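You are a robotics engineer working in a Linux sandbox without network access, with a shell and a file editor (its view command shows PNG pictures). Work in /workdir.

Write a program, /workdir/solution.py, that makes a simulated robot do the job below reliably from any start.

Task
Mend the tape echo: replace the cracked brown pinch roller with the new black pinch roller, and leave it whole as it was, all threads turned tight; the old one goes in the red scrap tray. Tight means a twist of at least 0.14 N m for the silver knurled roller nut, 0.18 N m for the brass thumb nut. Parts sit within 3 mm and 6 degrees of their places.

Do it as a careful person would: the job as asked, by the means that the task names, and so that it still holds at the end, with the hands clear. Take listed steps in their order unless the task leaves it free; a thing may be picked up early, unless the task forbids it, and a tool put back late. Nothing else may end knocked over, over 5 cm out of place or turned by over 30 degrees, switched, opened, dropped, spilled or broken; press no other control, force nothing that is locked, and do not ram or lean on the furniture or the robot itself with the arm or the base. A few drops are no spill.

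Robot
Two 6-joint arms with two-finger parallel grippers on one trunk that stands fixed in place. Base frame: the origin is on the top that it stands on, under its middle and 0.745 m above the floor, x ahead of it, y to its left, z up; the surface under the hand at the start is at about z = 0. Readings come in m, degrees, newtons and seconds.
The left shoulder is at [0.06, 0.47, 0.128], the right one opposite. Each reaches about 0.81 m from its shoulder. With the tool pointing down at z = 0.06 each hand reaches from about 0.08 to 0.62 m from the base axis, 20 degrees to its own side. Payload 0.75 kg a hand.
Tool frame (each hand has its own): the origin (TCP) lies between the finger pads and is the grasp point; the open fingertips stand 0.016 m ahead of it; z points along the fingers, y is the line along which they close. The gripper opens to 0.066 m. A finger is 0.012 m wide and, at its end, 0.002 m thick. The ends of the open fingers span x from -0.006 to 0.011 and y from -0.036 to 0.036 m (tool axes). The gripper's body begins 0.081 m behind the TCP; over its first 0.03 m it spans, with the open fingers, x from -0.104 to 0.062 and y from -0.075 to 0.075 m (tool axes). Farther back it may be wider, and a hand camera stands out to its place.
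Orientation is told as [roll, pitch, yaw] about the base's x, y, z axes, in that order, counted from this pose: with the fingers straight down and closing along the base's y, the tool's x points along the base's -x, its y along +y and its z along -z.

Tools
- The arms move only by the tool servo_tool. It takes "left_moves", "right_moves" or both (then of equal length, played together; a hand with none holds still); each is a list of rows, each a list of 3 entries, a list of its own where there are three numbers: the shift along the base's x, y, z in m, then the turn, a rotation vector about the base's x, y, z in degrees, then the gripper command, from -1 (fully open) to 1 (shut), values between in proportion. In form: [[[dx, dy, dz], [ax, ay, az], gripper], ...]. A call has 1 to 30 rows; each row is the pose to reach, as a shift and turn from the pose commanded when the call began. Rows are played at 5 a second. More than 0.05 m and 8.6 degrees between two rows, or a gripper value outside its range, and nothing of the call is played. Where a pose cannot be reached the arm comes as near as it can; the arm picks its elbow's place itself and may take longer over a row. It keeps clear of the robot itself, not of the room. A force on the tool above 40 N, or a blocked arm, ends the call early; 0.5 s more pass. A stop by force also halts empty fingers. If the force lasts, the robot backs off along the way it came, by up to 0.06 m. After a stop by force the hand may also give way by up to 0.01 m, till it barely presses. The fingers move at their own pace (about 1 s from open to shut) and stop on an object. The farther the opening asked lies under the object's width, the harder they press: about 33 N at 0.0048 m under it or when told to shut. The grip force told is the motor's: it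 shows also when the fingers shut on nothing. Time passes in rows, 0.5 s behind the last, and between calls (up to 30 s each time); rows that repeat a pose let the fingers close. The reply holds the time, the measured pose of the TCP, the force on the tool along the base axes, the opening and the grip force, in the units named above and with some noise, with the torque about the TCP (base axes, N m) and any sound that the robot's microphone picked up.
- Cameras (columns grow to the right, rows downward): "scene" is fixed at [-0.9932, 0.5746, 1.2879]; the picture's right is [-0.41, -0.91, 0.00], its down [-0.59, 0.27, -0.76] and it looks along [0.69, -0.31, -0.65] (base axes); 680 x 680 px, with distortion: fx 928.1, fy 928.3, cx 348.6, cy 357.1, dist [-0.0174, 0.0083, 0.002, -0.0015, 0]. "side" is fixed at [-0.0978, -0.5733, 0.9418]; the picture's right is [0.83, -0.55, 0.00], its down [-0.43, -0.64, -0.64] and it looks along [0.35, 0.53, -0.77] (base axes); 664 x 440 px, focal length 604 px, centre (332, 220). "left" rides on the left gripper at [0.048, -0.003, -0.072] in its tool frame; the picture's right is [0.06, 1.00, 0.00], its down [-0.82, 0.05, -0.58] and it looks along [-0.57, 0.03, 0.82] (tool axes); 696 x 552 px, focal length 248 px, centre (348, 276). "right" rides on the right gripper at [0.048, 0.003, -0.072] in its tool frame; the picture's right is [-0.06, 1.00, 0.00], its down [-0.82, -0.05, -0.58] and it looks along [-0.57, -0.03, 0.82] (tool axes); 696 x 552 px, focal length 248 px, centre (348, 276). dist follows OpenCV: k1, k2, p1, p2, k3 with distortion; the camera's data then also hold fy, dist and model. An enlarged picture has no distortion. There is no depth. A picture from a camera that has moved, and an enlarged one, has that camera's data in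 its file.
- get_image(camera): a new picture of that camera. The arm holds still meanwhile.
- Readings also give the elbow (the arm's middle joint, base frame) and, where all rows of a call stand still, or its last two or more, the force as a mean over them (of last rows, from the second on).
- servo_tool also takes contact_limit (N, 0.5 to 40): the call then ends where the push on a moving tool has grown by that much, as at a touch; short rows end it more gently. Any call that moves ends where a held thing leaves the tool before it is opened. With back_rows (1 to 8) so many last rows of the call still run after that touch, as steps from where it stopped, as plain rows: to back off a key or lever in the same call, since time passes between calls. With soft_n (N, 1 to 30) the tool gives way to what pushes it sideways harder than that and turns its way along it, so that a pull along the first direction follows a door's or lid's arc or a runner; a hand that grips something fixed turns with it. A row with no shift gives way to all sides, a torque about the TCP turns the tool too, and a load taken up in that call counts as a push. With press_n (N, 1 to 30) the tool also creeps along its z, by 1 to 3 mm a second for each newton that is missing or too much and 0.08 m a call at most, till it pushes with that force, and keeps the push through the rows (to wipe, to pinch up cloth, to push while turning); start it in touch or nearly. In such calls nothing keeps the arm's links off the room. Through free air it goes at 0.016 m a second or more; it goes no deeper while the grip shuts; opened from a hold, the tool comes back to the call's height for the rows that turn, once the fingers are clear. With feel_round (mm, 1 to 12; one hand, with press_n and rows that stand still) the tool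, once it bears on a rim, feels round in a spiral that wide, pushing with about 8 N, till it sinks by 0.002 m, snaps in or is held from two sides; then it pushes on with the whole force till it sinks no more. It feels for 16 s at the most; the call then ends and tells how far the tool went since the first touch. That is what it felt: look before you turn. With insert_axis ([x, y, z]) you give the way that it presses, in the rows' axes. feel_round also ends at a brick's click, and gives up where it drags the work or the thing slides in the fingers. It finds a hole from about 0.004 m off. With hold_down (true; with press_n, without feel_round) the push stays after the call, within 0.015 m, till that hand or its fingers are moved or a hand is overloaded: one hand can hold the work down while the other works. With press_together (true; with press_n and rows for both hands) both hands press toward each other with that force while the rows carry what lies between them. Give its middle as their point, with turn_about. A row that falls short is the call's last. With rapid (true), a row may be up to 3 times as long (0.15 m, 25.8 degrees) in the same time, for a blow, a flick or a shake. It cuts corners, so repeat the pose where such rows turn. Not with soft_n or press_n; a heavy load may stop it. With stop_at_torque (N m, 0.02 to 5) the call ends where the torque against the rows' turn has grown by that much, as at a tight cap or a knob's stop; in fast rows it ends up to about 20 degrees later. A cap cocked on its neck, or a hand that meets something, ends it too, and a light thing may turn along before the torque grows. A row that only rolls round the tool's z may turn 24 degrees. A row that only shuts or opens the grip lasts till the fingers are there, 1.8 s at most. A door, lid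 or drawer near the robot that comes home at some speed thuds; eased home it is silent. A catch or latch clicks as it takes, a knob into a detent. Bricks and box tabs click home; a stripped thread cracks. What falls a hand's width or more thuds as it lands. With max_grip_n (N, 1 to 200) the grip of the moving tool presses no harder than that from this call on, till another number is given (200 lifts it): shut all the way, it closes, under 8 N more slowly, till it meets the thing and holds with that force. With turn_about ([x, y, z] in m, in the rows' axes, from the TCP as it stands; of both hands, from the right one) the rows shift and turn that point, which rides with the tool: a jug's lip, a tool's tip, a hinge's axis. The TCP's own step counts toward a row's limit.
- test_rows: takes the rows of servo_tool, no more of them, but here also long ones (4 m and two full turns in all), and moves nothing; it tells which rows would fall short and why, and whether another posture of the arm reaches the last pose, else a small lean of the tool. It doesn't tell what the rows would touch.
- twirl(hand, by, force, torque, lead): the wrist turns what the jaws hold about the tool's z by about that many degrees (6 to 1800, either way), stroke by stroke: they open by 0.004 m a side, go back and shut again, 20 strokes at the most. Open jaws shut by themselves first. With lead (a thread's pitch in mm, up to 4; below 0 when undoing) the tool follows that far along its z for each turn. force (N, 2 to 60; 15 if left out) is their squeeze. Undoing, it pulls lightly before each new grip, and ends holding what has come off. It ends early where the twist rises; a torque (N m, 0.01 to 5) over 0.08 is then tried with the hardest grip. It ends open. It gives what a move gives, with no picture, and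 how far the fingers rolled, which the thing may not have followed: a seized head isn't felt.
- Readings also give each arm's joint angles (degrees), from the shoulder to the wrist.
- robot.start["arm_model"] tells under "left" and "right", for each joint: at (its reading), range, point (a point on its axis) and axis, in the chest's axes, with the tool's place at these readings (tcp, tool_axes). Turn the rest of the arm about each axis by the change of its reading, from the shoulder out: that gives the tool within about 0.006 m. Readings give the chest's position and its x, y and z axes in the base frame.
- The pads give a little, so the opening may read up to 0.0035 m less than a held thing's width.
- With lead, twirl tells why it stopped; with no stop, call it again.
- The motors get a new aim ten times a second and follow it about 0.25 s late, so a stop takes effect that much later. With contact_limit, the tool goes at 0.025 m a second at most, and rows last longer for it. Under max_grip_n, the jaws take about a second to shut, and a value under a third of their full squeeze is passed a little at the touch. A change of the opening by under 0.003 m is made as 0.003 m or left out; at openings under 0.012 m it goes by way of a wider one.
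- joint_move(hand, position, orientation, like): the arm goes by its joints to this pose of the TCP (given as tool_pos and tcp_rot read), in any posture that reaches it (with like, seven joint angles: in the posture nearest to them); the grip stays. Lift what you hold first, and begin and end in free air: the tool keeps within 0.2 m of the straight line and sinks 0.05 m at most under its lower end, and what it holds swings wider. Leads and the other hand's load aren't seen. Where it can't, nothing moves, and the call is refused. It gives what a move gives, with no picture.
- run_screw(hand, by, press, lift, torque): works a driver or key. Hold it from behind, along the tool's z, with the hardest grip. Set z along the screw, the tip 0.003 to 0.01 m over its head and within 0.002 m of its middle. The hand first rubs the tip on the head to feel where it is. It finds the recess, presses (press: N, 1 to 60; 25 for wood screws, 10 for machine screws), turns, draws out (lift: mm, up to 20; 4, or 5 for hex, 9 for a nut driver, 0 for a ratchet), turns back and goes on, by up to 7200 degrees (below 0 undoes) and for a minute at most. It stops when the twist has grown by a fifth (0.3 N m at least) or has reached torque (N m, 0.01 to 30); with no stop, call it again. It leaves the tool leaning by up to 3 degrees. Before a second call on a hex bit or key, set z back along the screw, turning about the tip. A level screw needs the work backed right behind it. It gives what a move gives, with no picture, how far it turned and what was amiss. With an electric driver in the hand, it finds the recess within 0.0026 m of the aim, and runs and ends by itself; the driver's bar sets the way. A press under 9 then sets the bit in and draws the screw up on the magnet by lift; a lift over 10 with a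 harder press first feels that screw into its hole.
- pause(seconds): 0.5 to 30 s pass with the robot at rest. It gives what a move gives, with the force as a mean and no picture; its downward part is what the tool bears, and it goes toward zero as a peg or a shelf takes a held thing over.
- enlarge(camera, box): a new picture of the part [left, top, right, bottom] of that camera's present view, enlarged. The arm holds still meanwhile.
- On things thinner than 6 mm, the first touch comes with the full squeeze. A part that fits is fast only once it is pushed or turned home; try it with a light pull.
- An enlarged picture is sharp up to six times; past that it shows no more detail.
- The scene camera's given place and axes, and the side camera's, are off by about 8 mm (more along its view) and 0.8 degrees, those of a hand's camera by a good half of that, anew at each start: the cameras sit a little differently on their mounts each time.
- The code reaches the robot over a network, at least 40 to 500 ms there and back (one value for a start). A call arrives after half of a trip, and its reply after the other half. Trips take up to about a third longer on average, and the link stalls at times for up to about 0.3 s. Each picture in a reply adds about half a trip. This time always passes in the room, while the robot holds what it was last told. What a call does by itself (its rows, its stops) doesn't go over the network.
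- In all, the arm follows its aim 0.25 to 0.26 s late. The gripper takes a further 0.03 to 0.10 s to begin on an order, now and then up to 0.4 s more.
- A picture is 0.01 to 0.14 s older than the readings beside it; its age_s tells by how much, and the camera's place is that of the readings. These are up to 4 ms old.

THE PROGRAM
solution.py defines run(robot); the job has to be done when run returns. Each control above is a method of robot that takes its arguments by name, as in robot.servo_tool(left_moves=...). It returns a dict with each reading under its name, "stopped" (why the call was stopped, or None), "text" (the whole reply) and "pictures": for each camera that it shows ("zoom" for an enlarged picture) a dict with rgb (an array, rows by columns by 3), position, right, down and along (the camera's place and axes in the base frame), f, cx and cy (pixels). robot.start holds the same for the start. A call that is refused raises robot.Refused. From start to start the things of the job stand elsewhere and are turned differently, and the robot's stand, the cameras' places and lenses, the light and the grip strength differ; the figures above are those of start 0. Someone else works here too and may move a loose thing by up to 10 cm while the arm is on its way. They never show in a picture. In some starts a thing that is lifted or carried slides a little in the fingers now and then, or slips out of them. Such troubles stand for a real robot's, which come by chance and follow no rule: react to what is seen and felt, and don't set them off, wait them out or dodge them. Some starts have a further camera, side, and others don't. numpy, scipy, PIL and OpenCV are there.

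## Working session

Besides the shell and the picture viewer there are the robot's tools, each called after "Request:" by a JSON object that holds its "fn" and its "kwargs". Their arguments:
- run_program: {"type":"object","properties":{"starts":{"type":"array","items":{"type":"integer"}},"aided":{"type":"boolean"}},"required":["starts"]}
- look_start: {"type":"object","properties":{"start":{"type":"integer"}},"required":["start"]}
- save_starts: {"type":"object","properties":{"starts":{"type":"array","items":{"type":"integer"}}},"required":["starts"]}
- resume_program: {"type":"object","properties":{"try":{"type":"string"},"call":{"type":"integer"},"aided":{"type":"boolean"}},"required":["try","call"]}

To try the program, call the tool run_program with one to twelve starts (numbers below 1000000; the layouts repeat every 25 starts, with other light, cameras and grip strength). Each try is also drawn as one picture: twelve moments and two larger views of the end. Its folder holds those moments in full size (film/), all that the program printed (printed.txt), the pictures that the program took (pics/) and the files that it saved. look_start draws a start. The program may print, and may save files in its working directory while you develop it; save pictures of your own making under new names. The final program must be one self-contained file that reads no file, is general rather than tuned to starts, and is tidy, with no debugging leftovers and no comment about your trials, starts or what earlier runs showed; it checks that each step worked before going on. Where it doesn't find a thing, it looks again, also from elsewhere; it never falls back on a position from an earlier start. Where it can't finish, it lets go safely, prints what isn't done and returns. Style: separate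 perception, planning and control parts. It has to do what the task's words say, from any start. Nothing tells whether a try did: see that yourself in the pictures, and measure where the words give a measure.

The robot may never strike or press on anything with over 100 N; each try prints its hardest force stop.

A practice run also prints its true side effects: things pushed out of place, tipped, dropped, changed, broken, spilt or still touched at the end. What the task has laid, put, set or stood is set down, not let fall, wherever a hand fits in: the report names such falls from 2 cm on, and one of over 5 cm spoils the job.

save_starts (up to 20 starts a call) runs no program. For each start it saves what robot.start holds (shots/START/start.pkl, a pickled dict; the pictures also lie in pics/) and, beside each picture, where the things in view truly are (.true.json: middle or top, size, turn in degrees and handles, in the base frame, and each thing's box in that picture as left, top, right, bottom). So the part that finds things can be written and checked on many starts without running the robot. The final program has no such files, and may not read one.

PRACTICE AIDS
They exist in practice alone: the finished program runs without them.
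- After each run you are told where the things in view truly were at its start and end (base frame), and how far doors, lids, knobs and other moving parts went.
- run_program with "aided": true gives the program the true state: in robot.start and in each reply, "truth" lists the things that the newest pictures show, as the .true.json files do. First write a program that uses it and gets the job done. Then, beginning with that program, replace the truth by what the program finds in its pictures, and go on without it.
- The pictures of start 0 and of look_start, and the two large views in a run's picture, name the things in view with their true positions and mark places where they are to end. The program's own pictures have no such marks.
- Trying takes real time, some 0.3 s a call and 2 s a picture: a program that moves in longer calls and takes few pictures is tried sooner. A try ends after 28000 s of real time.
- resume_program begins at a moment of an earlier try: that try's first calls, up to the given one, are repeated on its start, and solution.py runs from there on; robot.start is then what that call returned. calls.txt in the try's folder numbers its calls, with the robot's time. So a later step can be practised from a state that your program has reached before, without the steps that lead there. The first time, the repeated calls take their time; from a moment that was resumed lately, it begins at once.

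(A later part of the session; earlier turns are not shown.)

```bash
cd /workdir && wc -l src/* && cat build.sh
```

```text
   96 src/a_head.py
  175 src/b_edges.py
  311 src/c_models.py
  113 src/d_find.py
   80 src/dev.py
  167 src/e_plan.py
  374 src/f_hand.py
  432 src/g_work.py
  162 src/h_job.py
    4 src/res.py
   21 src/x1.py
   15 src/x2.py
 1950 total
#!/bin/bash
cd /workdir/src; cat a_head.py b_edges.py c_models.py d_find.py e_plan.py f_hand.py g_work.py h_job.py "$@" > ../solution.py
```

```bash
cd /workdir && cat src/f_hand*
```

```text
# ======================================================================
# Control: one arm, its true pose and its motions
# ======================================================================

ROW_TURN = np.radians(6)
ROLL_RANGE = np.radians(170)


class Setback(Exception):
    """Something went wrong that a new attempt may mend."""


class Kinematics:
    """The arm's six turning joints, from the model that the robot tells."""

    JOINTS = [0, 1, 3, 4, 5, 6]

    def __init__(self, start, side):
        model = start["arm_model"][side]
        chest = pose(start["chest position"], np.array(start["chest axes"]).T)
        axes = np.array(model["axis"])[self.JOINTS] @ chest[:3, :3].T
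        self.axes = axes / np.linalg.norm(axes, axis=1)[:, None]
        self.points = carry(chest, np.array(model["point"])[self.JOINTS])
        self.rest = np.radians(model["at"])[self.JOINTS]
        self.limits = np.radians(model["range"])[self.JOINTS]
        self.limits[5] = -np.inf, np.inf
        self.tool = chest @ pose(model["tcp"], Rotation.from_matrix(np.array(model["tool_axes"]).T).as_matrix())
        self.shoulder = self.points[1]

    def forward(self, joints):
        """The tool's pose and the Jacobian."""
        chain, points, axes = np.eye(4), [], []
        for point, axis, rotation in zip(self.points, self.axes, turn(self.axes * (joints - self.rest)[:, None])):
            points.append(carry(chain, point))
            axes.append(chain[:3, :3] @ axis)
            chain = chain @ pose(point - rotation @ point, rotation)
        tool = chain @ self.tool
        return tool, np.hstack([np.cross(axes, tool[:3, 3] - np.array(points)), axes]).T

    def inverse(self, goal, joints):
        """The joint angles near the given ones that come closest to a pose."""
        for _ in range(40):
            tool, jacobian = self.forward(joints)
            step = np.linalg.solve(jacobian.T @ jacobian + 1e-5 * np.eye(6), jacobian.T @ twist(goal, tool))
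            joints = np.clip(joints + step / max(1, abs(step).max() / 0.4), *self.limits.T)
            if abs(step).max() < 1e-5:
                break
        return joints


class Friction:
    """Learns, joint by joint, the command's lead at which the joint is at ease (its sag) and the play around that.

    Both grow with the lever by which the arm's weight bears on the joint.
    """

    SAG = np.radians([0, -1.13, -0.37, 0, 0, 0])
    PLAY = np.radians([0.17, 1.01, 0.44, 0.12, 0.19, 0.18])
    LEVER = np.array([0, 0.4, 0.28, 0, 0, 0])
    GROWTH = np.radians([(0, 0), (-3.35, 1.65), (-2, 1), (0, 0), (0, 0), (0, 0)])

    def __init__(self, arm):
        self.arm = arm
        self.state = np.stack([self.SAG, self.PLAY], 1)
        self.covariance = np.array([np.diag([(0.4 * play) ** 2, (0.25 * play) ** 2]) for play in self.PLAY])

    def _at(self, joints):
        return self.state + self.GROWTH * (abs(self.arm.forward(joints)[1][2]) - self.LEVER)[:, None]

    def lead(self, joints, push=0.0):
        sag, play = self._at(joints).T
        return sag + push * np.clip(play, 0.3 * self.PLAY, 2.5 * self.PLAY)

    def forget(self, share):
        self.covariance[:, 0, 0] += (share * self.PLAY) ** 2

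    def learn(self, joints, push, lead):
        """Takes in the leads at which the joints that were pushed one way came to rest."""
        expected = self._at(joints)
        for j in np.flatnonzero(push):
            covariance, sense = self.covariance[j], np.array([1.0, push[j]])
            covariance += np.diag([(0.06 * self.PLAY[j]) ** 2, (0.03 * self.PLAY[j]) ** 2])
            gain = covariance @ sense / (sense @ covariance @ sense + (0.15 * self.PLAY[j]) ** 2)
            self.state[j] += gain * (lead[j] - sense @ expected[j])
            covariance -= np.outer(gain, sense @ covariance)


class Hand:
    """One arm. Its poses are true ones in the deck's frame: the readings corrected by what its camera saw."""

    def __init__(self, robot, side):
        self.robot, self.side = robot, side
        self.arm = Kinematics(robot.start, side)
        self.friction = Friction(self.arm)
        self.offsets = np.zeros(6)      # true joint angles less their readings
        self.frame = np.eye(4)          # takes the robot's base frame to the deck's
        self.command = -1.0
        self.load, self.held = None, np.eye(4)
        self._take(robot.start)
        self.aim, self.adrift = self.read, True
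        self.told_mount = inv(self.read) @ Picture(robot.start["pictures"][side]).told
        self.mount = self.told_mount

    # ---- readings

    def _take(self, reply):
        self.reply = reply
        rotation = Rotation.from_euler("xyz", self._reading("tcp_rot"), degrees=True).as_matrix()
        self.read = pose(self._reading("tool_pos"), rotation @ FINGERS_DOWN)
        self.joints = self.arm.inverse(self.read, np.radians(self._reading("joint angles"))[self.arm.JOINTS])
        return reply

    def _reading(self, name):
        return self.reply[f"{self.side}_{name}"]

    @property
    def opening(self):
        return self._reading("gripper_width")

    @property
    def unloaded(self):
        return norm(self._reading("ft_force")) < 6

    @property
    def torque(self):
        """The twist that the hand exerts in the sense that turns a nut on."""
        return -np.dot(self._reading("moment"), self.read[:3, 2])

    @property
    def modelled(self):
        """The pose in the base frame that the readings and the joints' offsets give."""
        return self.arm.forward(self.joints + self.offsets)[0]

    @property
    def pose(self):
        return self.frame @ self.modelled

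    @property
    def position(self):
        return self.pose[:3, 3]

    @property
    def shoulder(self):
        return carry(self.frame, self.arm.shoulder)

    @property
    def sense(self):
        """The left arm mirrors the right one."""
        return 1 if self.side == "right" else -1

    @property
    def lead(self):
        """How far each joint's command lies ahead of the joint."""
        return self.arm.inverse(self.aim, self.joints) - self.joints

    # ---- reach

    def _joints_for(self, goal, near):
        return self.arm.inverse(inv(self.frame) @ goal, near + self.offsets) - self.offsets

    def bearing(self, place):
        return np.arctan2(*(place[:2] - self.shoulder[:2])[::-1])

    def roll_at(self, goal):
        """About the angle of the wrist's last joint at a pose."""
        return self.sense * wrap(self.bearing(goal[:3, 3]) - yaw_of(goal))

    @property
    def span(self):
        """The wider of the fingers' opening and the opening that they are about to take."""
        return max(self.opening, (1 - self.command) / 2 * FULL_OPENING)

    def reaches(self, goal, opening=None):
        """Whether the arm can take a pose, within its joints' ranges and clear of the robot's body."""
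        bearing = self.sense * wrap(self.bearing(goal[:3, 3]) - yaw_of(self.frame))
        joints = self._joints_for(goal, np.array([bearing, 0, 1.4, 0, 1.5, self.roll_at(goal)]))
        miss = twist(goal, self.frame @ self.arm.forward(joints + self.offsets)[0])
        inside = (joints > self.arm.limits[:, 0] + 0.03) & (joints < self.arm.limits[:, 1] - 0.03)
        gripper = carry(self.arm.forward(joints + self.friction.lead(joints))[0], gripper_points(opening or self.span))
        return (norm(miss[:3]) < 0.001 and norm(miss[3:]) < 0.01 and inside.all() and joints[2] > np.radians(17)
                and abs(wrap(joints[5])) <= ROLL_RANGE and clearance(gripper, ROBOT_BODY) > 0)

    def eased(self, goal):
        """A pose in free air, with the fingers swung outward as far as the arm's reach demands."""
        bearing = self.bearing(goal[:3, 3])
        for angle in np.radians(np.arange(0, 46, 3)):
            leaning = twisted(goal, np.r_[0, 0, 0, angle * np.sin(bearing), -angle * np.cos(bearing), 0])
            if self.reaches(leaning):
                return leaning
        return goal

    @property
    def focus(self):
        """The point in the tool's frame that has to be right: the fingertips, or the mouth of the load."""
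        return carry(self.held, self.load.mouth) if self.load else np.array([0, 0, FINGERTIP])

    def error(self, goal):
        """The twist to a goal, its shift taken at the focus."""
        return twist(goal @ pose(self.focus), self.pose @ pose(self.focus))

    def miss(self, goal):
        """The distance to a goal, with height and turns counting for less than sideways shifts."""
        lever = self.load.half.max() if self.load else 0.03
        return norm(self.error(goal) * [1, 1, 0.3, 0.005, 0.005, lever])

    # ---- pictures

    def look(self, masked=True):
        picture = Picture(self.robot.get_image(camera=self.side)["pictures"][self.side])
        picture.camera = self.pose @ self.mount
        return self._masked(picture) if masked else picture

    def enlarge(self, picture, point, times):
        """An enlarged picture of what the newest picture shows around a point."""
        size = np.array(picture.clear.shape[::-1])
        corner = np.clip(picture.project(point) - size / times / 2, 0, size - size / times)
        box = [int(edge) for edge in np.r_[corner, corner + size / times]]
        close = Picture(self.robot.enlarge(camera=self.side, box=box)["pictures"]["zoom"])
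        close.camera = picture.camera @ inv(picture.told) @ close.told
        return self._masked(close)

    def _masked(self, picture):
        for hull in finger_hulls(self.opening):
            picture.cover(carry(self.pose, hull))
        return picture

    # ---- motions

    def play(self, steps, may_stop=False, **options):
        """Plays rows, given as twists from the commanded pose, and keeps track of that pose."""
        rows = [[step[:3].tolist(), np.degrees(step[3:]).tolist(), self.command] for step in steps]
        stop = self._take(self.robot.servo_tool(**{f"{self.side}_moves": rows}, **options))["stopped"]
        if stop or "press_n" in options:
            self.aim, self.adrift = self.read, True
        else:
            self.aim = twisted(self.aim, steps[-1])
        if self.load and self.opening < self.load.width - 0.005:
            lost = self.unload()
            lost.forget()
            raise Setback(f"the {lost.name} slipped out of the fingers")
        if stop and not may_stop:
            raise Setback(stop)
        return stop

    def anchor(self):
        """Makes the commanded pose known again, by commanding one outright. For free air only."""
        easy = self.arm.forward(self.joints + self.friction.lead(self.joints))[0]
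        angles = np.round(Rotation.from_matrix(easy[:3, :3] @ FINGERS_DOWN).as_euler("xyz", degrees=True), 1)
        position = np.round(easy[:3, 3], 4)
        self._take(self.robot.joint_move(hand=self.side, position=position.tolist(), orientation=angles.tolist(),
                                         like=self._reading("joint angles")))
        self.aim = pose(position, Rotation.from_euler("xyz", angles, degrees=True).as_matrix() @ FINGERS_DOWN)
        self.adrift = False

    def move(self, *goals, speed=0.035, learn=True):
        """Goes along straight legs, by so many metres a row, leading each joint through its friction."""
        path, here = [self.joints], self.pose
        for goal in goals:
            if len(path) > 1:
                path.append(path[-1])
            path += self._leg(here, goal, path[-1], speed)
            here = goal
        self._follow(path, learn)

    def _leg(self, start, goal, joints, speed):
        """The joint angles along a straight leg, with the wrist rolling the way that its range allows."""
        leg, marks = twist(goal, start), [joints]
        count = int(np.ceil(max(norm(leg[:3]) / speed, norm(leg[3:]) / ROW_TURN, 1e-6)))
        for k in range(1, count + 1):
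            marks.append(self._joints_for(twisted(start, leg * k / count), marks[-1]))
        marks = np.array(marks)
        detour = np.clip(wrap(marks[-1, 5]), -ROLL_RANGE, ROLL_RANGE) - marks[-1, 5]
        marks[:, 5] += np.linspace(0, detour, count + 1)
        rows = max(count, int(np.ceil((2 * np.pi - norm(leg[3:])) / ROW_TURN))) if abs(detour) > np.pi else count
        at = np.linspace(0, count, rows + 1)[1:]
        return list(np.stack([np.interp(at, np.arange(count + 1), joint) for joint in marks.T], 1))

    def _follow(self, path, learn):
        steps = np.diff(path, axis=0)
        pushes = np.sign(steps) * (abs(steps) > np.radians(0.03))
        aims = [joints + self.friction.lead(joints, push) for joints, push in zip(path[1:], pushes)]
        peak = aims[-1]
        aims += [peak, peak, path[-1] + self.friction.lead(path[-1])]
        while aims:
            steps, here = [], self.aim
            for aim in (self.arm.forward(joints)[0] for joints in aims[:26]):
                gap = twist(aim, here)
                count = int(np.ceil(max(norm(gap[:3]) / 0.049, norm(gap[3:]) / np.radians(8.4), 1e-6)))
                steps += [twist(twisted(here, gap * k / count), self.aim) for k in range(1, count + 1)]
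                here = aim
                aims.pop(0)
                if len(steps) >= 26:
                    break
            self.play(steps)
        self.friction.forget(min(0.3, 0.5 * abs(path[-1] - path[0]).max()))
        if learn and self.unloaded and (abs(path[-1] - self.joints) < self.friction.PLAY + 0.005).all():
            self.friction.learn(self.joints, pushes[-1], peak - self.joints)

    def nudge(self, goal, slack=0.0, learn=True):
        """Takes a small step to a goal: up or down by the shoulder, sideways by the wrist with its little friction."""
        error = (self.error(goal).reshape(2, 3) @ self.frame[:3, :3]).ravel()
        tool, jacobian = self.arm.forward(self.joints + self.offsets)
        jacobian[:3] += np.cross(jacobian[3:].T, tool[:3, :3] @ self.focus).T
        rows, used = ([0, 1, 2, 5], [1, 3, 4, 5]) if abs(error[2]) > slack else ([0, 1, 5], [3, 4, 5])
        step = np.zeros(6)
        step[used] = 0.9 * np.linalg.lstsq(jacobian[np.ix_(rows, used)], error[rows], rcond=0.05)[0]
        push = np.sign(step) * (abs(step) > np.radians([0, 0.03, 0, 0.04, 0.04, 0.15]))
        before, kept = self.joints, self.joints + self.lead
        peak, easy = [np.where(push, before + step + self.friction.lead(before, way), kept) for way in (push, 0)]
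        self.play([twist(self.arm.forward(aim)[0], self.aim) for aim in (peak, peak, peak, easy)])
        if learn and self.unloaded:
            stuck = (self.joints - before) * push < np.minimum(0.2 * abs(step), np.radians(0.04))
            self.friction.learn(before, push, peak - self.joints + stuck * push * np.radians(0.15))

    def settle(self, goal, tolerance=0.0004, tries=5):
        """Brings the tool to a goal that is near."""
        for _ in range(tries):
            error = self.error(goal)
            if norm(error[:3]) > 0.004 or norm(error[3:5]) > np.radians(1.3):
                self.move(goal, speed=0.012)
            elif self.miss(goal) > tolerance:
                self.nudge(goal, 2 * tolerance)
            else:
                break

    def advance(self, shift, step=0.005, overshoot=0.0):
        """Goes by a shift in steps so short that the soft arm presses only lightly on what it meets.

        Gives the distance that was left when it was held up.
        """
        start, length = self.pose, norm(shift)
        way, done, stalls = np.asarray(shift) / length, 0.0, 0
        while done < length - 0.0007 and stalls < (2 if length - done > 0.0015 else 1):
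            wanted = min(done + step, length + overshoot) + 0.002 * stalls
            goal = twisted(start, np.r_[way * wanted, 0, 0, 0])
            if length < 0.008 and overshoot < 0.003:
                self.nudge(goal, learn=False)
            else:
                self.move(goal, speed=0.004, learn=False)
            before, done = done, (self.position - start[:3, 3]) @ way
            stalls = stalls + 1 if done - before < 0.25 * (wanted - before) else 0
        return length - done

    def press(self, force):
        """Pushes along the fingers for a moment."""
        self.play([np.zeros(6)] * 15, may_stop=True, press_n=force)

    def roll(self, to, rate=23.5, wait=0, lift=0.0, **options):
        """Turns the wrist's last joint, and nothing else, to an angle in degrees."""
        by = np.radians(to) - self.joints[5] - self.lead[5]
        axis = self.aim[:3, 2] * np.sign(self.arm.forward(self.joints)[1][3:, 5] @ self.aim[:3, 2])
        count = max(1, int(np.ceil(abs(by) / np.radians(rate))))
        steps = [np.r_[0, 0, lift, axis * by] * k / count for k in range(1, count + 1)]
        return self.play([np.zeros(6)] * wait + steps, **options)

    # ---- the fingers

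    def open_to(self, opening):
        """Sets the opening that the fingers take with the next motion."""
        self.command = float(np.clip(1 - 2 * opening / FULL_OPENING, -1, 1))

    def grip(self, opening, force=None):
        self.open_to(opening)
        self.play([np.zeros(6)], **({"max_grip_n": force} if force else {}))

    def take_up(self, part):
        self.load, self.held = part, inv(self.pose) @ part.pose
        part.forget()

    def unload(self):
        part, self.load = self.load, None
        part.pose = self.pose @ self.held
        return part
```

```bash
cd /workdir && cat src/g_work*
```

```text
# ======================================================================
# Control: what one hand can do, checking by sight and by feel
# ======================================================================

# Places in the base frame from which a hand surveys its side of the table, and where it rests.
LOOKOUTS = {"right": ((0.24, -0.17), (0.36, -0.40), (0.30, -0.58), (0.35, -0.17), (0.16, -0.20), (0.26, -0.04),
                      (0.44, -0.45), (0.40, -0.66)),
            "left": ((0.28, 0.22), (0.30, 0.08), (0.38, 0.30), (0.20, 0.14), (0.32, 0.45), (0.42, 0.16))}
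RESTS = {"right": (0.30, -0.45, 0.30), "left": (0.28, 0.42, 0.30)}
LOOKOUT_HEIGHT, LOOKOUT_PITCH = 0.29, 0.25

# Places over the deck, and rolls of the wrist, at which the right arm's joints are gauged.
GAUGING_VIEWS = (((-0.01, -0.05, 0.22), 50), ((-0.02, 0.01, 0.20), 150),
                 ((0.0, -0.07, 0.19), -50), ((-0.01, -0.02, 0.19), -150))

# How far aside from where its pins are seen a part is tried on them, one after the other.
PROBES = np.vstack([np.zeros((2, 3)), ring((0, 0, 0), 0.0013, 6)[[0, 3, 1, 4, 2, 5], :3],
                    ring((0, 0, 0), 0.0025, 10)[:, :3]])

STROKE = 165.0             # the wrist rolls between plus and minus so many degrees
TWIST_MARGIN = 0.09        # N m for the friction and the noise in the wrist's reading


class Worker:
    """A hand and its camera at work on the bench."""

    def __init__(self, robot, side, bench):
        self.hand, self.bench = Hand(robot, side), bench
        self.shunned = []      # tool poses at which taking a part has failed
        self.sure = False      # whether the newest picture fixed the hand at the deck
        self.astray = False    # whether the deck has to be searched for anew

    # ---- moving about

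    def travel(self, goal):
        """Goes up, over and down to a pose in free air."""
        hand = self.hand
        height = passing_height(hand, goal, self.bench)
        if hand.position[2] < height - 0.002:
            hand.move(hand.eased(at_height(hand.pose, height)), speed=0.012 if hand.load else 0.025)
        if hand.adrift:
            hand.anchor()
        over = [hand.eased(at_height(goal, height))] if goal[2, 3] < height else []
        hand.move(*over, goal, speed=0.028 if hand.load else 0.035)
        if hand.miss(goal) > 0.015:
            hand.adrift = True
            raise Setback("the arm fell short")

    def lookout(self, place):
        return self.hand.eased(self.hand.frame @ down_pose((*place, LOOKOUT_HEIGHT), 0, LOOKOUT_PITCH))

    def views_of(self, point, height):
        views = [plan_view(self.hand, np.array(point, float), height, side) for side in (0, 1.6, -1.6)]
        return [view for view in views if view is not None]

    def resting_pose(self):
        return self.hand.frame @ down_pose(RESTS[self.hand.side], 0)

    def rest(self):
        self.travel(self.resting_pose())

    def back_off(self):
        """Gets clear of whatever the hand was at, keeping hold of a load."""
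        if self.hand.load:
            self.hand.move(self.hand.eased(raised(self.hand.pose, 0.02)), speed=0.012)
        else:
            self.let_go()

    # ---- seeing

    def find_mount(self, view):
        """Finds how the camera sits on the hand, from where it sees the open fingers."""
        hand = self.hand
        hand.anchor()
        hand.move(view)
        fit = Fit(hand.look(masked=False), finger_edges, inv(hand.told_mount),
                  [0.005, 0.004, 0.006, 0.006, 0.006, 0.006], hand.told_mount[:3, 3]).search(COARSE[1:]).refine()
        if fit.share < 0.7:
            raise Setback("the fingers are not in sight")
        hand.mount = inv(fit.pose)

    def _adopt(self, fit):
        """Takes the hand's pose from a fit of the deck."""
        fit.picture.camera = inv(fit.pose)
        self.hand.frame = fit.picture.camera @ inv(self.hand.modelled @ self.hand.mount)

    def see_deck(self, picture):
        for spread, blurs, share in (([0.002] * 3 + [0.012] * 3, FINE, 0.62), ([0.01] * 3 + [0.05] * 3, COARSE, 0.75)):
            fit = fit_in(picture, self.bench.deck_model, np.eye(4), spread, self.hand.position, blurs)
            if fit.share > share and fit.matched > 25 and fit.doubt < 0.0028:
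                self._adopt(fit)
                return True
        return False

    def search_deck(self, views):
        hand = self.hand
        for view in views:
            hand.move(hand.eased(at_height(hand.pose, max(hand.position[2], 0.26))), view)
            picture = hand.look()
            fit = find_deck(picture, self.bench, carry(hand.frame, grid((0.08, 0.55), (-0.5, 0.3), 0.012)))
            if fit:
                self._adopt(fit)
                self.astray = False
                return
        raise Setback("the tape echo is not in sight")

    def insist_on_deck(self):
        if not self.sure:
            self.astray = True
            raise Setback("the tape echo is not where it was")

    def calibrate(self, views):
        """Finds the joints' offsets from how the deck looks from here and from some more views."""
        hand, sightings, mount = self.hand, [], self.hand.mount
        deck = inv(hand.frame)

        def misses(x):
            level = flat_pose((deck[0, 3] + x[6], deck[1, 3] + x[7], 0), yaw_of(deck) + x[8])
            off = [twist(hand.arm.forward(joints + x[:6])[0], level @ camera @ inv(pose((*x[9:], 0)) @ mount))
                   for joints, camera in sightings]
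            return np.r_[(off / np.repeat([0.001, 0.008], 3)).ravel(),
                         x / [0.02, 0.015, 0.02, 0.05, 0.05, 0.04, 0.04, 0.04, 0.1, 0.001, 0.0005]]

        for view in [None] + views:
            if view is not None:
                hand.move(hand.eased(view))
            picture = hand.look()
            if self.see_deck(picture):
                sightings.append((hand.joints, picture.camera))
                found = least_squares(misses, np.zeros(11), loss="soft_l1").x
                hand.offsets, hand.mount = found[:6], pose((*found[9:], 0)) @ mount
                hand.frame = picture.camera @ inv(hand.modelled @ hand.mount)
        if len(sightings) < 2:
            raise Setback("the tape echo could not be measured")

    def see_load(self, picture):
        """Measures how the load sits in the fingers.

        One picture tells its depth only roughly, so that is taken as known unless it has shifted.
        """
        hand, part = self.hand, self.hand.load
        guess = hand.pose @ hand.held
        fit = fit_part(picture, part, guess, 0.002, 0.0001, 0.03, share=0.5)
        if not fit or abs(guess[:3, :3] @ fit.state[:3] @ hand.pose[:3, 0]) > 0.0012:
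            fit = (fit_part(picture, part, guess, 0.002, 0.002, 0.05)
                   or fit_part(picture, part, guess, 0.006, 0.005, 0.25, COARSE[2:]))
        if fit:
            hand.held = inv(hand.pose) @ fit.place
        if isinstance(part, Disc) and self.holds_square:
            top = carry(hand.held, (0, 0, part.height))
            hand.held = pose(top, FINGERS_DOWN) @ pose((0, 0, -part.height))
        picture.cover(carry(hand.pose @ hand.held, part.hull()))

    @property
    def holds_square(self):
        return lean_of(self.hand.held) < np.radians(5)

    def observe(self):
        """Takes a picture and corrects by it the load's place in the fingers and the hand's place at the deck."""
        picture = self.hand.look()
        if self.hand.load:
            self.see_load(picture)
        self.sure = DECK_BODY.gaps(self.hand.position)[0] < 0.06 and self.see_deck(picture)
        return picture

    def _note(self, part, place):
        """Notes a part's pose, evened out where it plainly lies flat or on its pin."""
        if isinstance(part, Tray):
            standing = at_height(levelled(place), 0)
            self.hand.frame, place = standing @ inv(place) @ self.hand.frame, standing
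        elif lean_of(place) < np.radians(7 if isinstance(part, Disc) else 2):
            place = levelled(place @ pose((0, 0, part.height))) @ pose((0, 0, -part.height))
            support = self.bench.support(place[None, :3, 3], part)[0]
            if norm((place - part.home)[:2, 3]) < 0.003:
                support = part.home[2, 3]
            if support > 0 and abs(place[2, 3] - support) < (0.003 if isinstance(part, Disc) else 0.0012):
                place = at_height(place, support)
        part.pose = place

    def see(self, part):
        """Looks whether a part is about where it is thought to be, and notes where it is."""
        picture = self.observe()
        if part.on_pins:
            self.insist_on_deck()
        fit = (fit_part(picture, part, part.pose, 0.003, 0.001 if self.sure else 0.004, 0.05)
               or fit_part(picture, part, part.pose, 0.012, 0.005, 0.2, COARSE[2:]))
        if fit:
            self._note(part, fit.place)
        else:
            part.forget()
        return bool(fit)

    def spot(self, part, picture, around):
        """Searches the newest picture for a part, checking each likely place in an enlarged picture."""
        for guess in likely_poses(picture, part, self.bench, around, 0.3):
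            times = min(6, 42 * norm(guess[:3, 3] - picture.camera[:3, 3]) / picture.f / part.extent.max())
            close = self.hand.enlarge(picture, guess[:3, 3], times) if times > 1.3 else picture
            fit = fit_part(close, part, guess, 0.006, 0.006, 0.2, COARSE, share=0.68)
            if fit:
                self._note(part, fit.place)
                return True
        return False

    def survey(self, part, count):
        """Maps the bare table from the first lookouts, and finds a part on it."""
        for place in LOOKOUTS[self.hand.side][:count]:
            self.travel(self.lookout(place))
            picture = self.hand.look()
            self.bench.table.add(picture)
            if part.pose is None:
                self.spot(part, picture, self.hand.position)

    def search(self, part):
        """Looks for a part from above where it last was, and then from all over this side of the table."""
        views = [self.lookout(place) for place in LOOKOUTS[self.hand.side]]
        if part.last_pose is not None:
            last = part.last_pose[:3, 3]
            views = self.views_of(last * [1, 1, 0], 0.3) + sorted(views, key=lambda view: norm(view[:3, 3] - last))
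        for view in views:
            self.travel(view)
            if self.spot(part, self.observe(), view[:3, 3]):
                return True
        return False

    # ---- taking and leaving

    def can_take(self, part):
        return plan_grip(self.hand, part, part.pose, self.bench) is not None

    def reach_for(self, part, roll=0.0):
        """Brings the open fingers around a part."""
        hand = self.hand
        hand.open_to(part.width + SPARE)
        for _ in range(4):
            expected = part.pose
            plan = plan_grip(hand, part, expected, self.bench, self.shunned, roll)
            if not plan:
                raise Setback(f"the {hand.side} hand has no way to take the {part.name}")
            grip = inv(expected) @ plan[0]
            self.travel(hand.eased(backed(plan[0], 0.05)))
            self._confirm(part)
            near = norm(twist(part.pose, expected) * np.repeat([1, 0.06], 3)) < 0.012
            if near and best_tool(hand, [(part.pose @ grip, 0)], part, part.pose, self.bench):
                break
        else:
            raise Setback(f"the {part.name} is hard to get at")
        hand.settle(backed(part.pose @ grip, part.grip_depth + 0.006), 0.001)
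        self._confirm(part)
        goal = part.pose @ grip
        hand.settle(backed(goal, part.grip_depth + 0.005), 0.0007)
        self.shunned.append(goal)
        if hand.advance(goal[:3, 3] - hand.position, 0.008) > 0.004:
            raise Setback(f"the fingers met something at the {part.name}")
        hand.settle(goal, 0.0006, 3)

    def _confirm(self, part):
        if not self.see(part):
            raise Setback(f"the {part.name} is not where it was")

    def close_on(self, part, force):
        self.hand.grip(0, force)
        if abs(self.hand.opening - part.width) > 0.003:
            raise Setback(f"the fingers did not close on the {part.name}")
        self.shunned.clear()

    def take(self, part):
        if isinstance(part, Nut) and part.on_pins:
            self.unscrew(part)
        else:
            self.reach_for(part)
            self.close_on(part, part.SQUEEZE)
            self.hand.take_up(part)

    def _tool_over(self, place, height, roll):
        """The pose of the tool that holds the load so high above a pose."""
        plan = plan_put(self.hand, place, self.bench, roll)
        if not plan:
            raise Setback(f"the {self.hand.side} hand has no way to put the {self.hand.load.name} there")
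        return raised(plan[0], height)

    def line_up(self, place, hover, tolerance, roll=0.0):
        """Brings the load to just above a pose, and corrects that by sight."""
        hand = self.hand
        self.travel(hand.eased(self._tool_over(place, hover + 0.005, roll)))
        for last in (False, False, False, False, True):
            self.observe()
            goal = place @ inv(hand.held)
            if isinstance(hand.load, Disc):
                goal = place @ flat_pose((0, 0, 0), yaw_of(hand.pose) - yaw_of(goal)) @ inv(hand.held)
            goal = raised(goal, hover)
            if last or hand.miss(goal) < 1.5 * tolerance:
                break
            hand.settle(goal, tolerance)

    def lower_to(self, height, step=0.005):
        """Lowers the load till it is at a height or is held up; gives how far above that height it is."""
        now = (self.hand.pose @ self.hand.held)[2, 3]
        return self.hand.advance((0, 0, height - now), step, 0.001) if now > height else now - height

    def let_go(self):
        """Leaves the load, if there is one, and draws the fingers back."""
        hand = self.hand
        if hand.load:
            hand.unload()
        if hand.command > 0.99:
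            hand.grip(hand.opening + SPARE)
        hand.move(hand.eased(backed(hand.pose, 0.05)), speed=0.015)

    def put(self, place):
        """Sets the load down on a level surface and looks that it stays there."""
        part = self.hand.load
        self.line_up(place, 0.012, 0.0015)
        if self.lower_to(place[2, 3] - (0.0005 if self.sure else 0.008), 0.004) > 0.018:
            raise Setback(f"something is in the way of the {part.name}")
        self.let_go()
        self.see(part)

    def lay_aside(self):
        place = plan_rest(self.hand, self.hand.load, self.bench)
        if place is None:
            raise Setback(f"there is no room to lay the {self.hand.load.name} aside")
        self.put(place)

    def slip_on(self, entry, roll=0.0):
        """Lowers the load onto its pins till it is as low as the entry pose."""
        part = self.hand.load
        perched = part.pin_top - part.mouth[2]
        for aside in PROBES:
            self.line_up(pose(aside) @ entry, perched - entry[2, 3] + 0.0025, 0.0003, roll)
            self.insist_on_deck()
            if isinstance(part, Nut) and not self.holds_square:
                raise Setback(f"the {part.name} has tipped in the fingers")
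            caught = self.lower_to(max(entry[2, 3], perched - 0.005), 0.003) < 0.003
            if caught and self.lower_to(entry[2, 3], 0.007) < 0.002:
                return
        raise Setback(f"the {part.name} does not go on")

    def install(self, part):
        """Puts the load in its own place, makes it fast and looks that it sits there."""
        if isinstance(part, Nut):
            self.sight_pin(part, np.radians(15 - STROKE))
            self.slip_on(part.undone_by(part.TURNS), np.radians(15 - STROKE))
            self.screw_down(part)
        elif part is self.bench.cover:
            self.slip_on(raised(part.home, 0.0025))
            self.hand.press(28)
        else:
            self.slip_on(part.home)
        self.let_go()
        if not (self.see(part) and part.at_home):
            raise Setback(f"the {part.name} is not in its place")

    # ---- threads

    def sight_pin(self, nut, roll):
        """Looks past the held nut at its pin, from nearly where it will be lowered, and notes where that stands."""
        self.travel(self.hand.eased(self._tool_over(nut.home, 0.024, roll) @ pose((-0.02, 0, 0))))
        tip = find_pin(self.observe(), nut)
        if self.sure and tip is not None:
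            nut.home = at_height(pose(tip), nut.home[2, 3])

    def regrip(self, nut, to):
        """Opens the fingers, rolls the wrist back and centres the hand on a nut again."""
        hand = self.hand
        hand.open_to(nut.width + 0.009)
        hand.roll(to, wait=1)
        self.observe()
        hand.settle(down_pose(nut.position + [0, 0, GRIP_HEIGHT], yaw_of(hand.pose)), 0.0007, 3)

    def stroke(self, to, **options):
        """Rolls the wrist to an angle, following the thread; gives the turns made and whether the twist rose."""
        hand = self.hand
        before = hand.joints[5]
        stop = hand.roll(to, lift=Nut.PITCH * (before - np.radians(to)) / (2 * np.pi), **options)
        return abs(hand.joints[5] - before) / (2 * np.pi), bool(stop)

    def comes_away(self, pull=0.004):
        """Pulls lightly at what the fingers grip, and goes back if it is fast."""
        hand, gripping = self.hand, self.hand.pose
        for _ in range(2):
            hand.nudge(raised(hand.pose, pull), learn=False)
            if hand.position[2] > gripping[2, 3] + 0.003:
                return True
        hand.move(gripping, learn=False)
        return False

    def unscrew(self, nut):
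        """Turns a nut off its thread, and ends holding it."""
        hand = self.hand
        self.reach_for(nut, np.radians(STROKE - 15))
        turns = (nut.pose - nut.home)[2, 3] / nut.PITCH
        for _ in range(14):
            self.close_on(nut, 30 if turns < 1 else 20)
            turns += self.stroke(-STROKE)[0]
            nut.pose = nut.undone_by(turns)
            held = inv(hand.pose) @ nut.pose
            spare = turns - nut.TURNS - 0.4
            if spare > 0 and self.comes_away(min(0.004 + 0.0015 * spare, 0.009)):
                nut.pose = hand.pose @ held
                hand.take_up(nut)
                return
            self.regrip(nut, STROKE)
        raise Setback(f"the {nut.name} does not come off")

    def screw_down(self, nut):
        """Runs the held nut down from the start of its thread, and turns it tight."""
        turns = nut.TURNS - self.stroke(STROKE, may_stop=True, stop_at_torque=0.1)[0]
        if self.comes_away():
            raise Setback(f"the {nut.name} does not take the thread")
        self.hand.unload()
        for _ in range(12):
            nut.pose = nut.undone_by(turns)
            self.regrip(nut, -STROKE)
            self.close_on(nut, 20)
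            made, stiff = self.stroke(STROKE, rate=23.5 if turns > 2 else 12, may_stop=True, stop_at_torque=0.1)
            turns -= made
            if stiff and turns < 2.4 and self.tighten(nut):
                nut.pose = nut.home
                return
        raise Setback(f"the {nut.name} does not get tight")

    def tighten(self, nut):
        """Turns on in small steps till the wrist reads the twist asked, and its own friction on top."""
        hand, wanted, twists = self.hand, nut.tight + TWIST_MARGIN, [0.0] * 3
        hand.grip(0, 33)
        while len(twists) < 30 and np.degrees(hand.joints[5]) < STROKE + 3:
            hand.roll(np.degrees(hand.joints[5] + hand.lead[5]) + (1.2 if twists[-1] < wanted + 0.04 else 0))
            twists.append(hand.torque)
            if np.mean(twists[-3:]) >= wanted:
                return True
        return False
```

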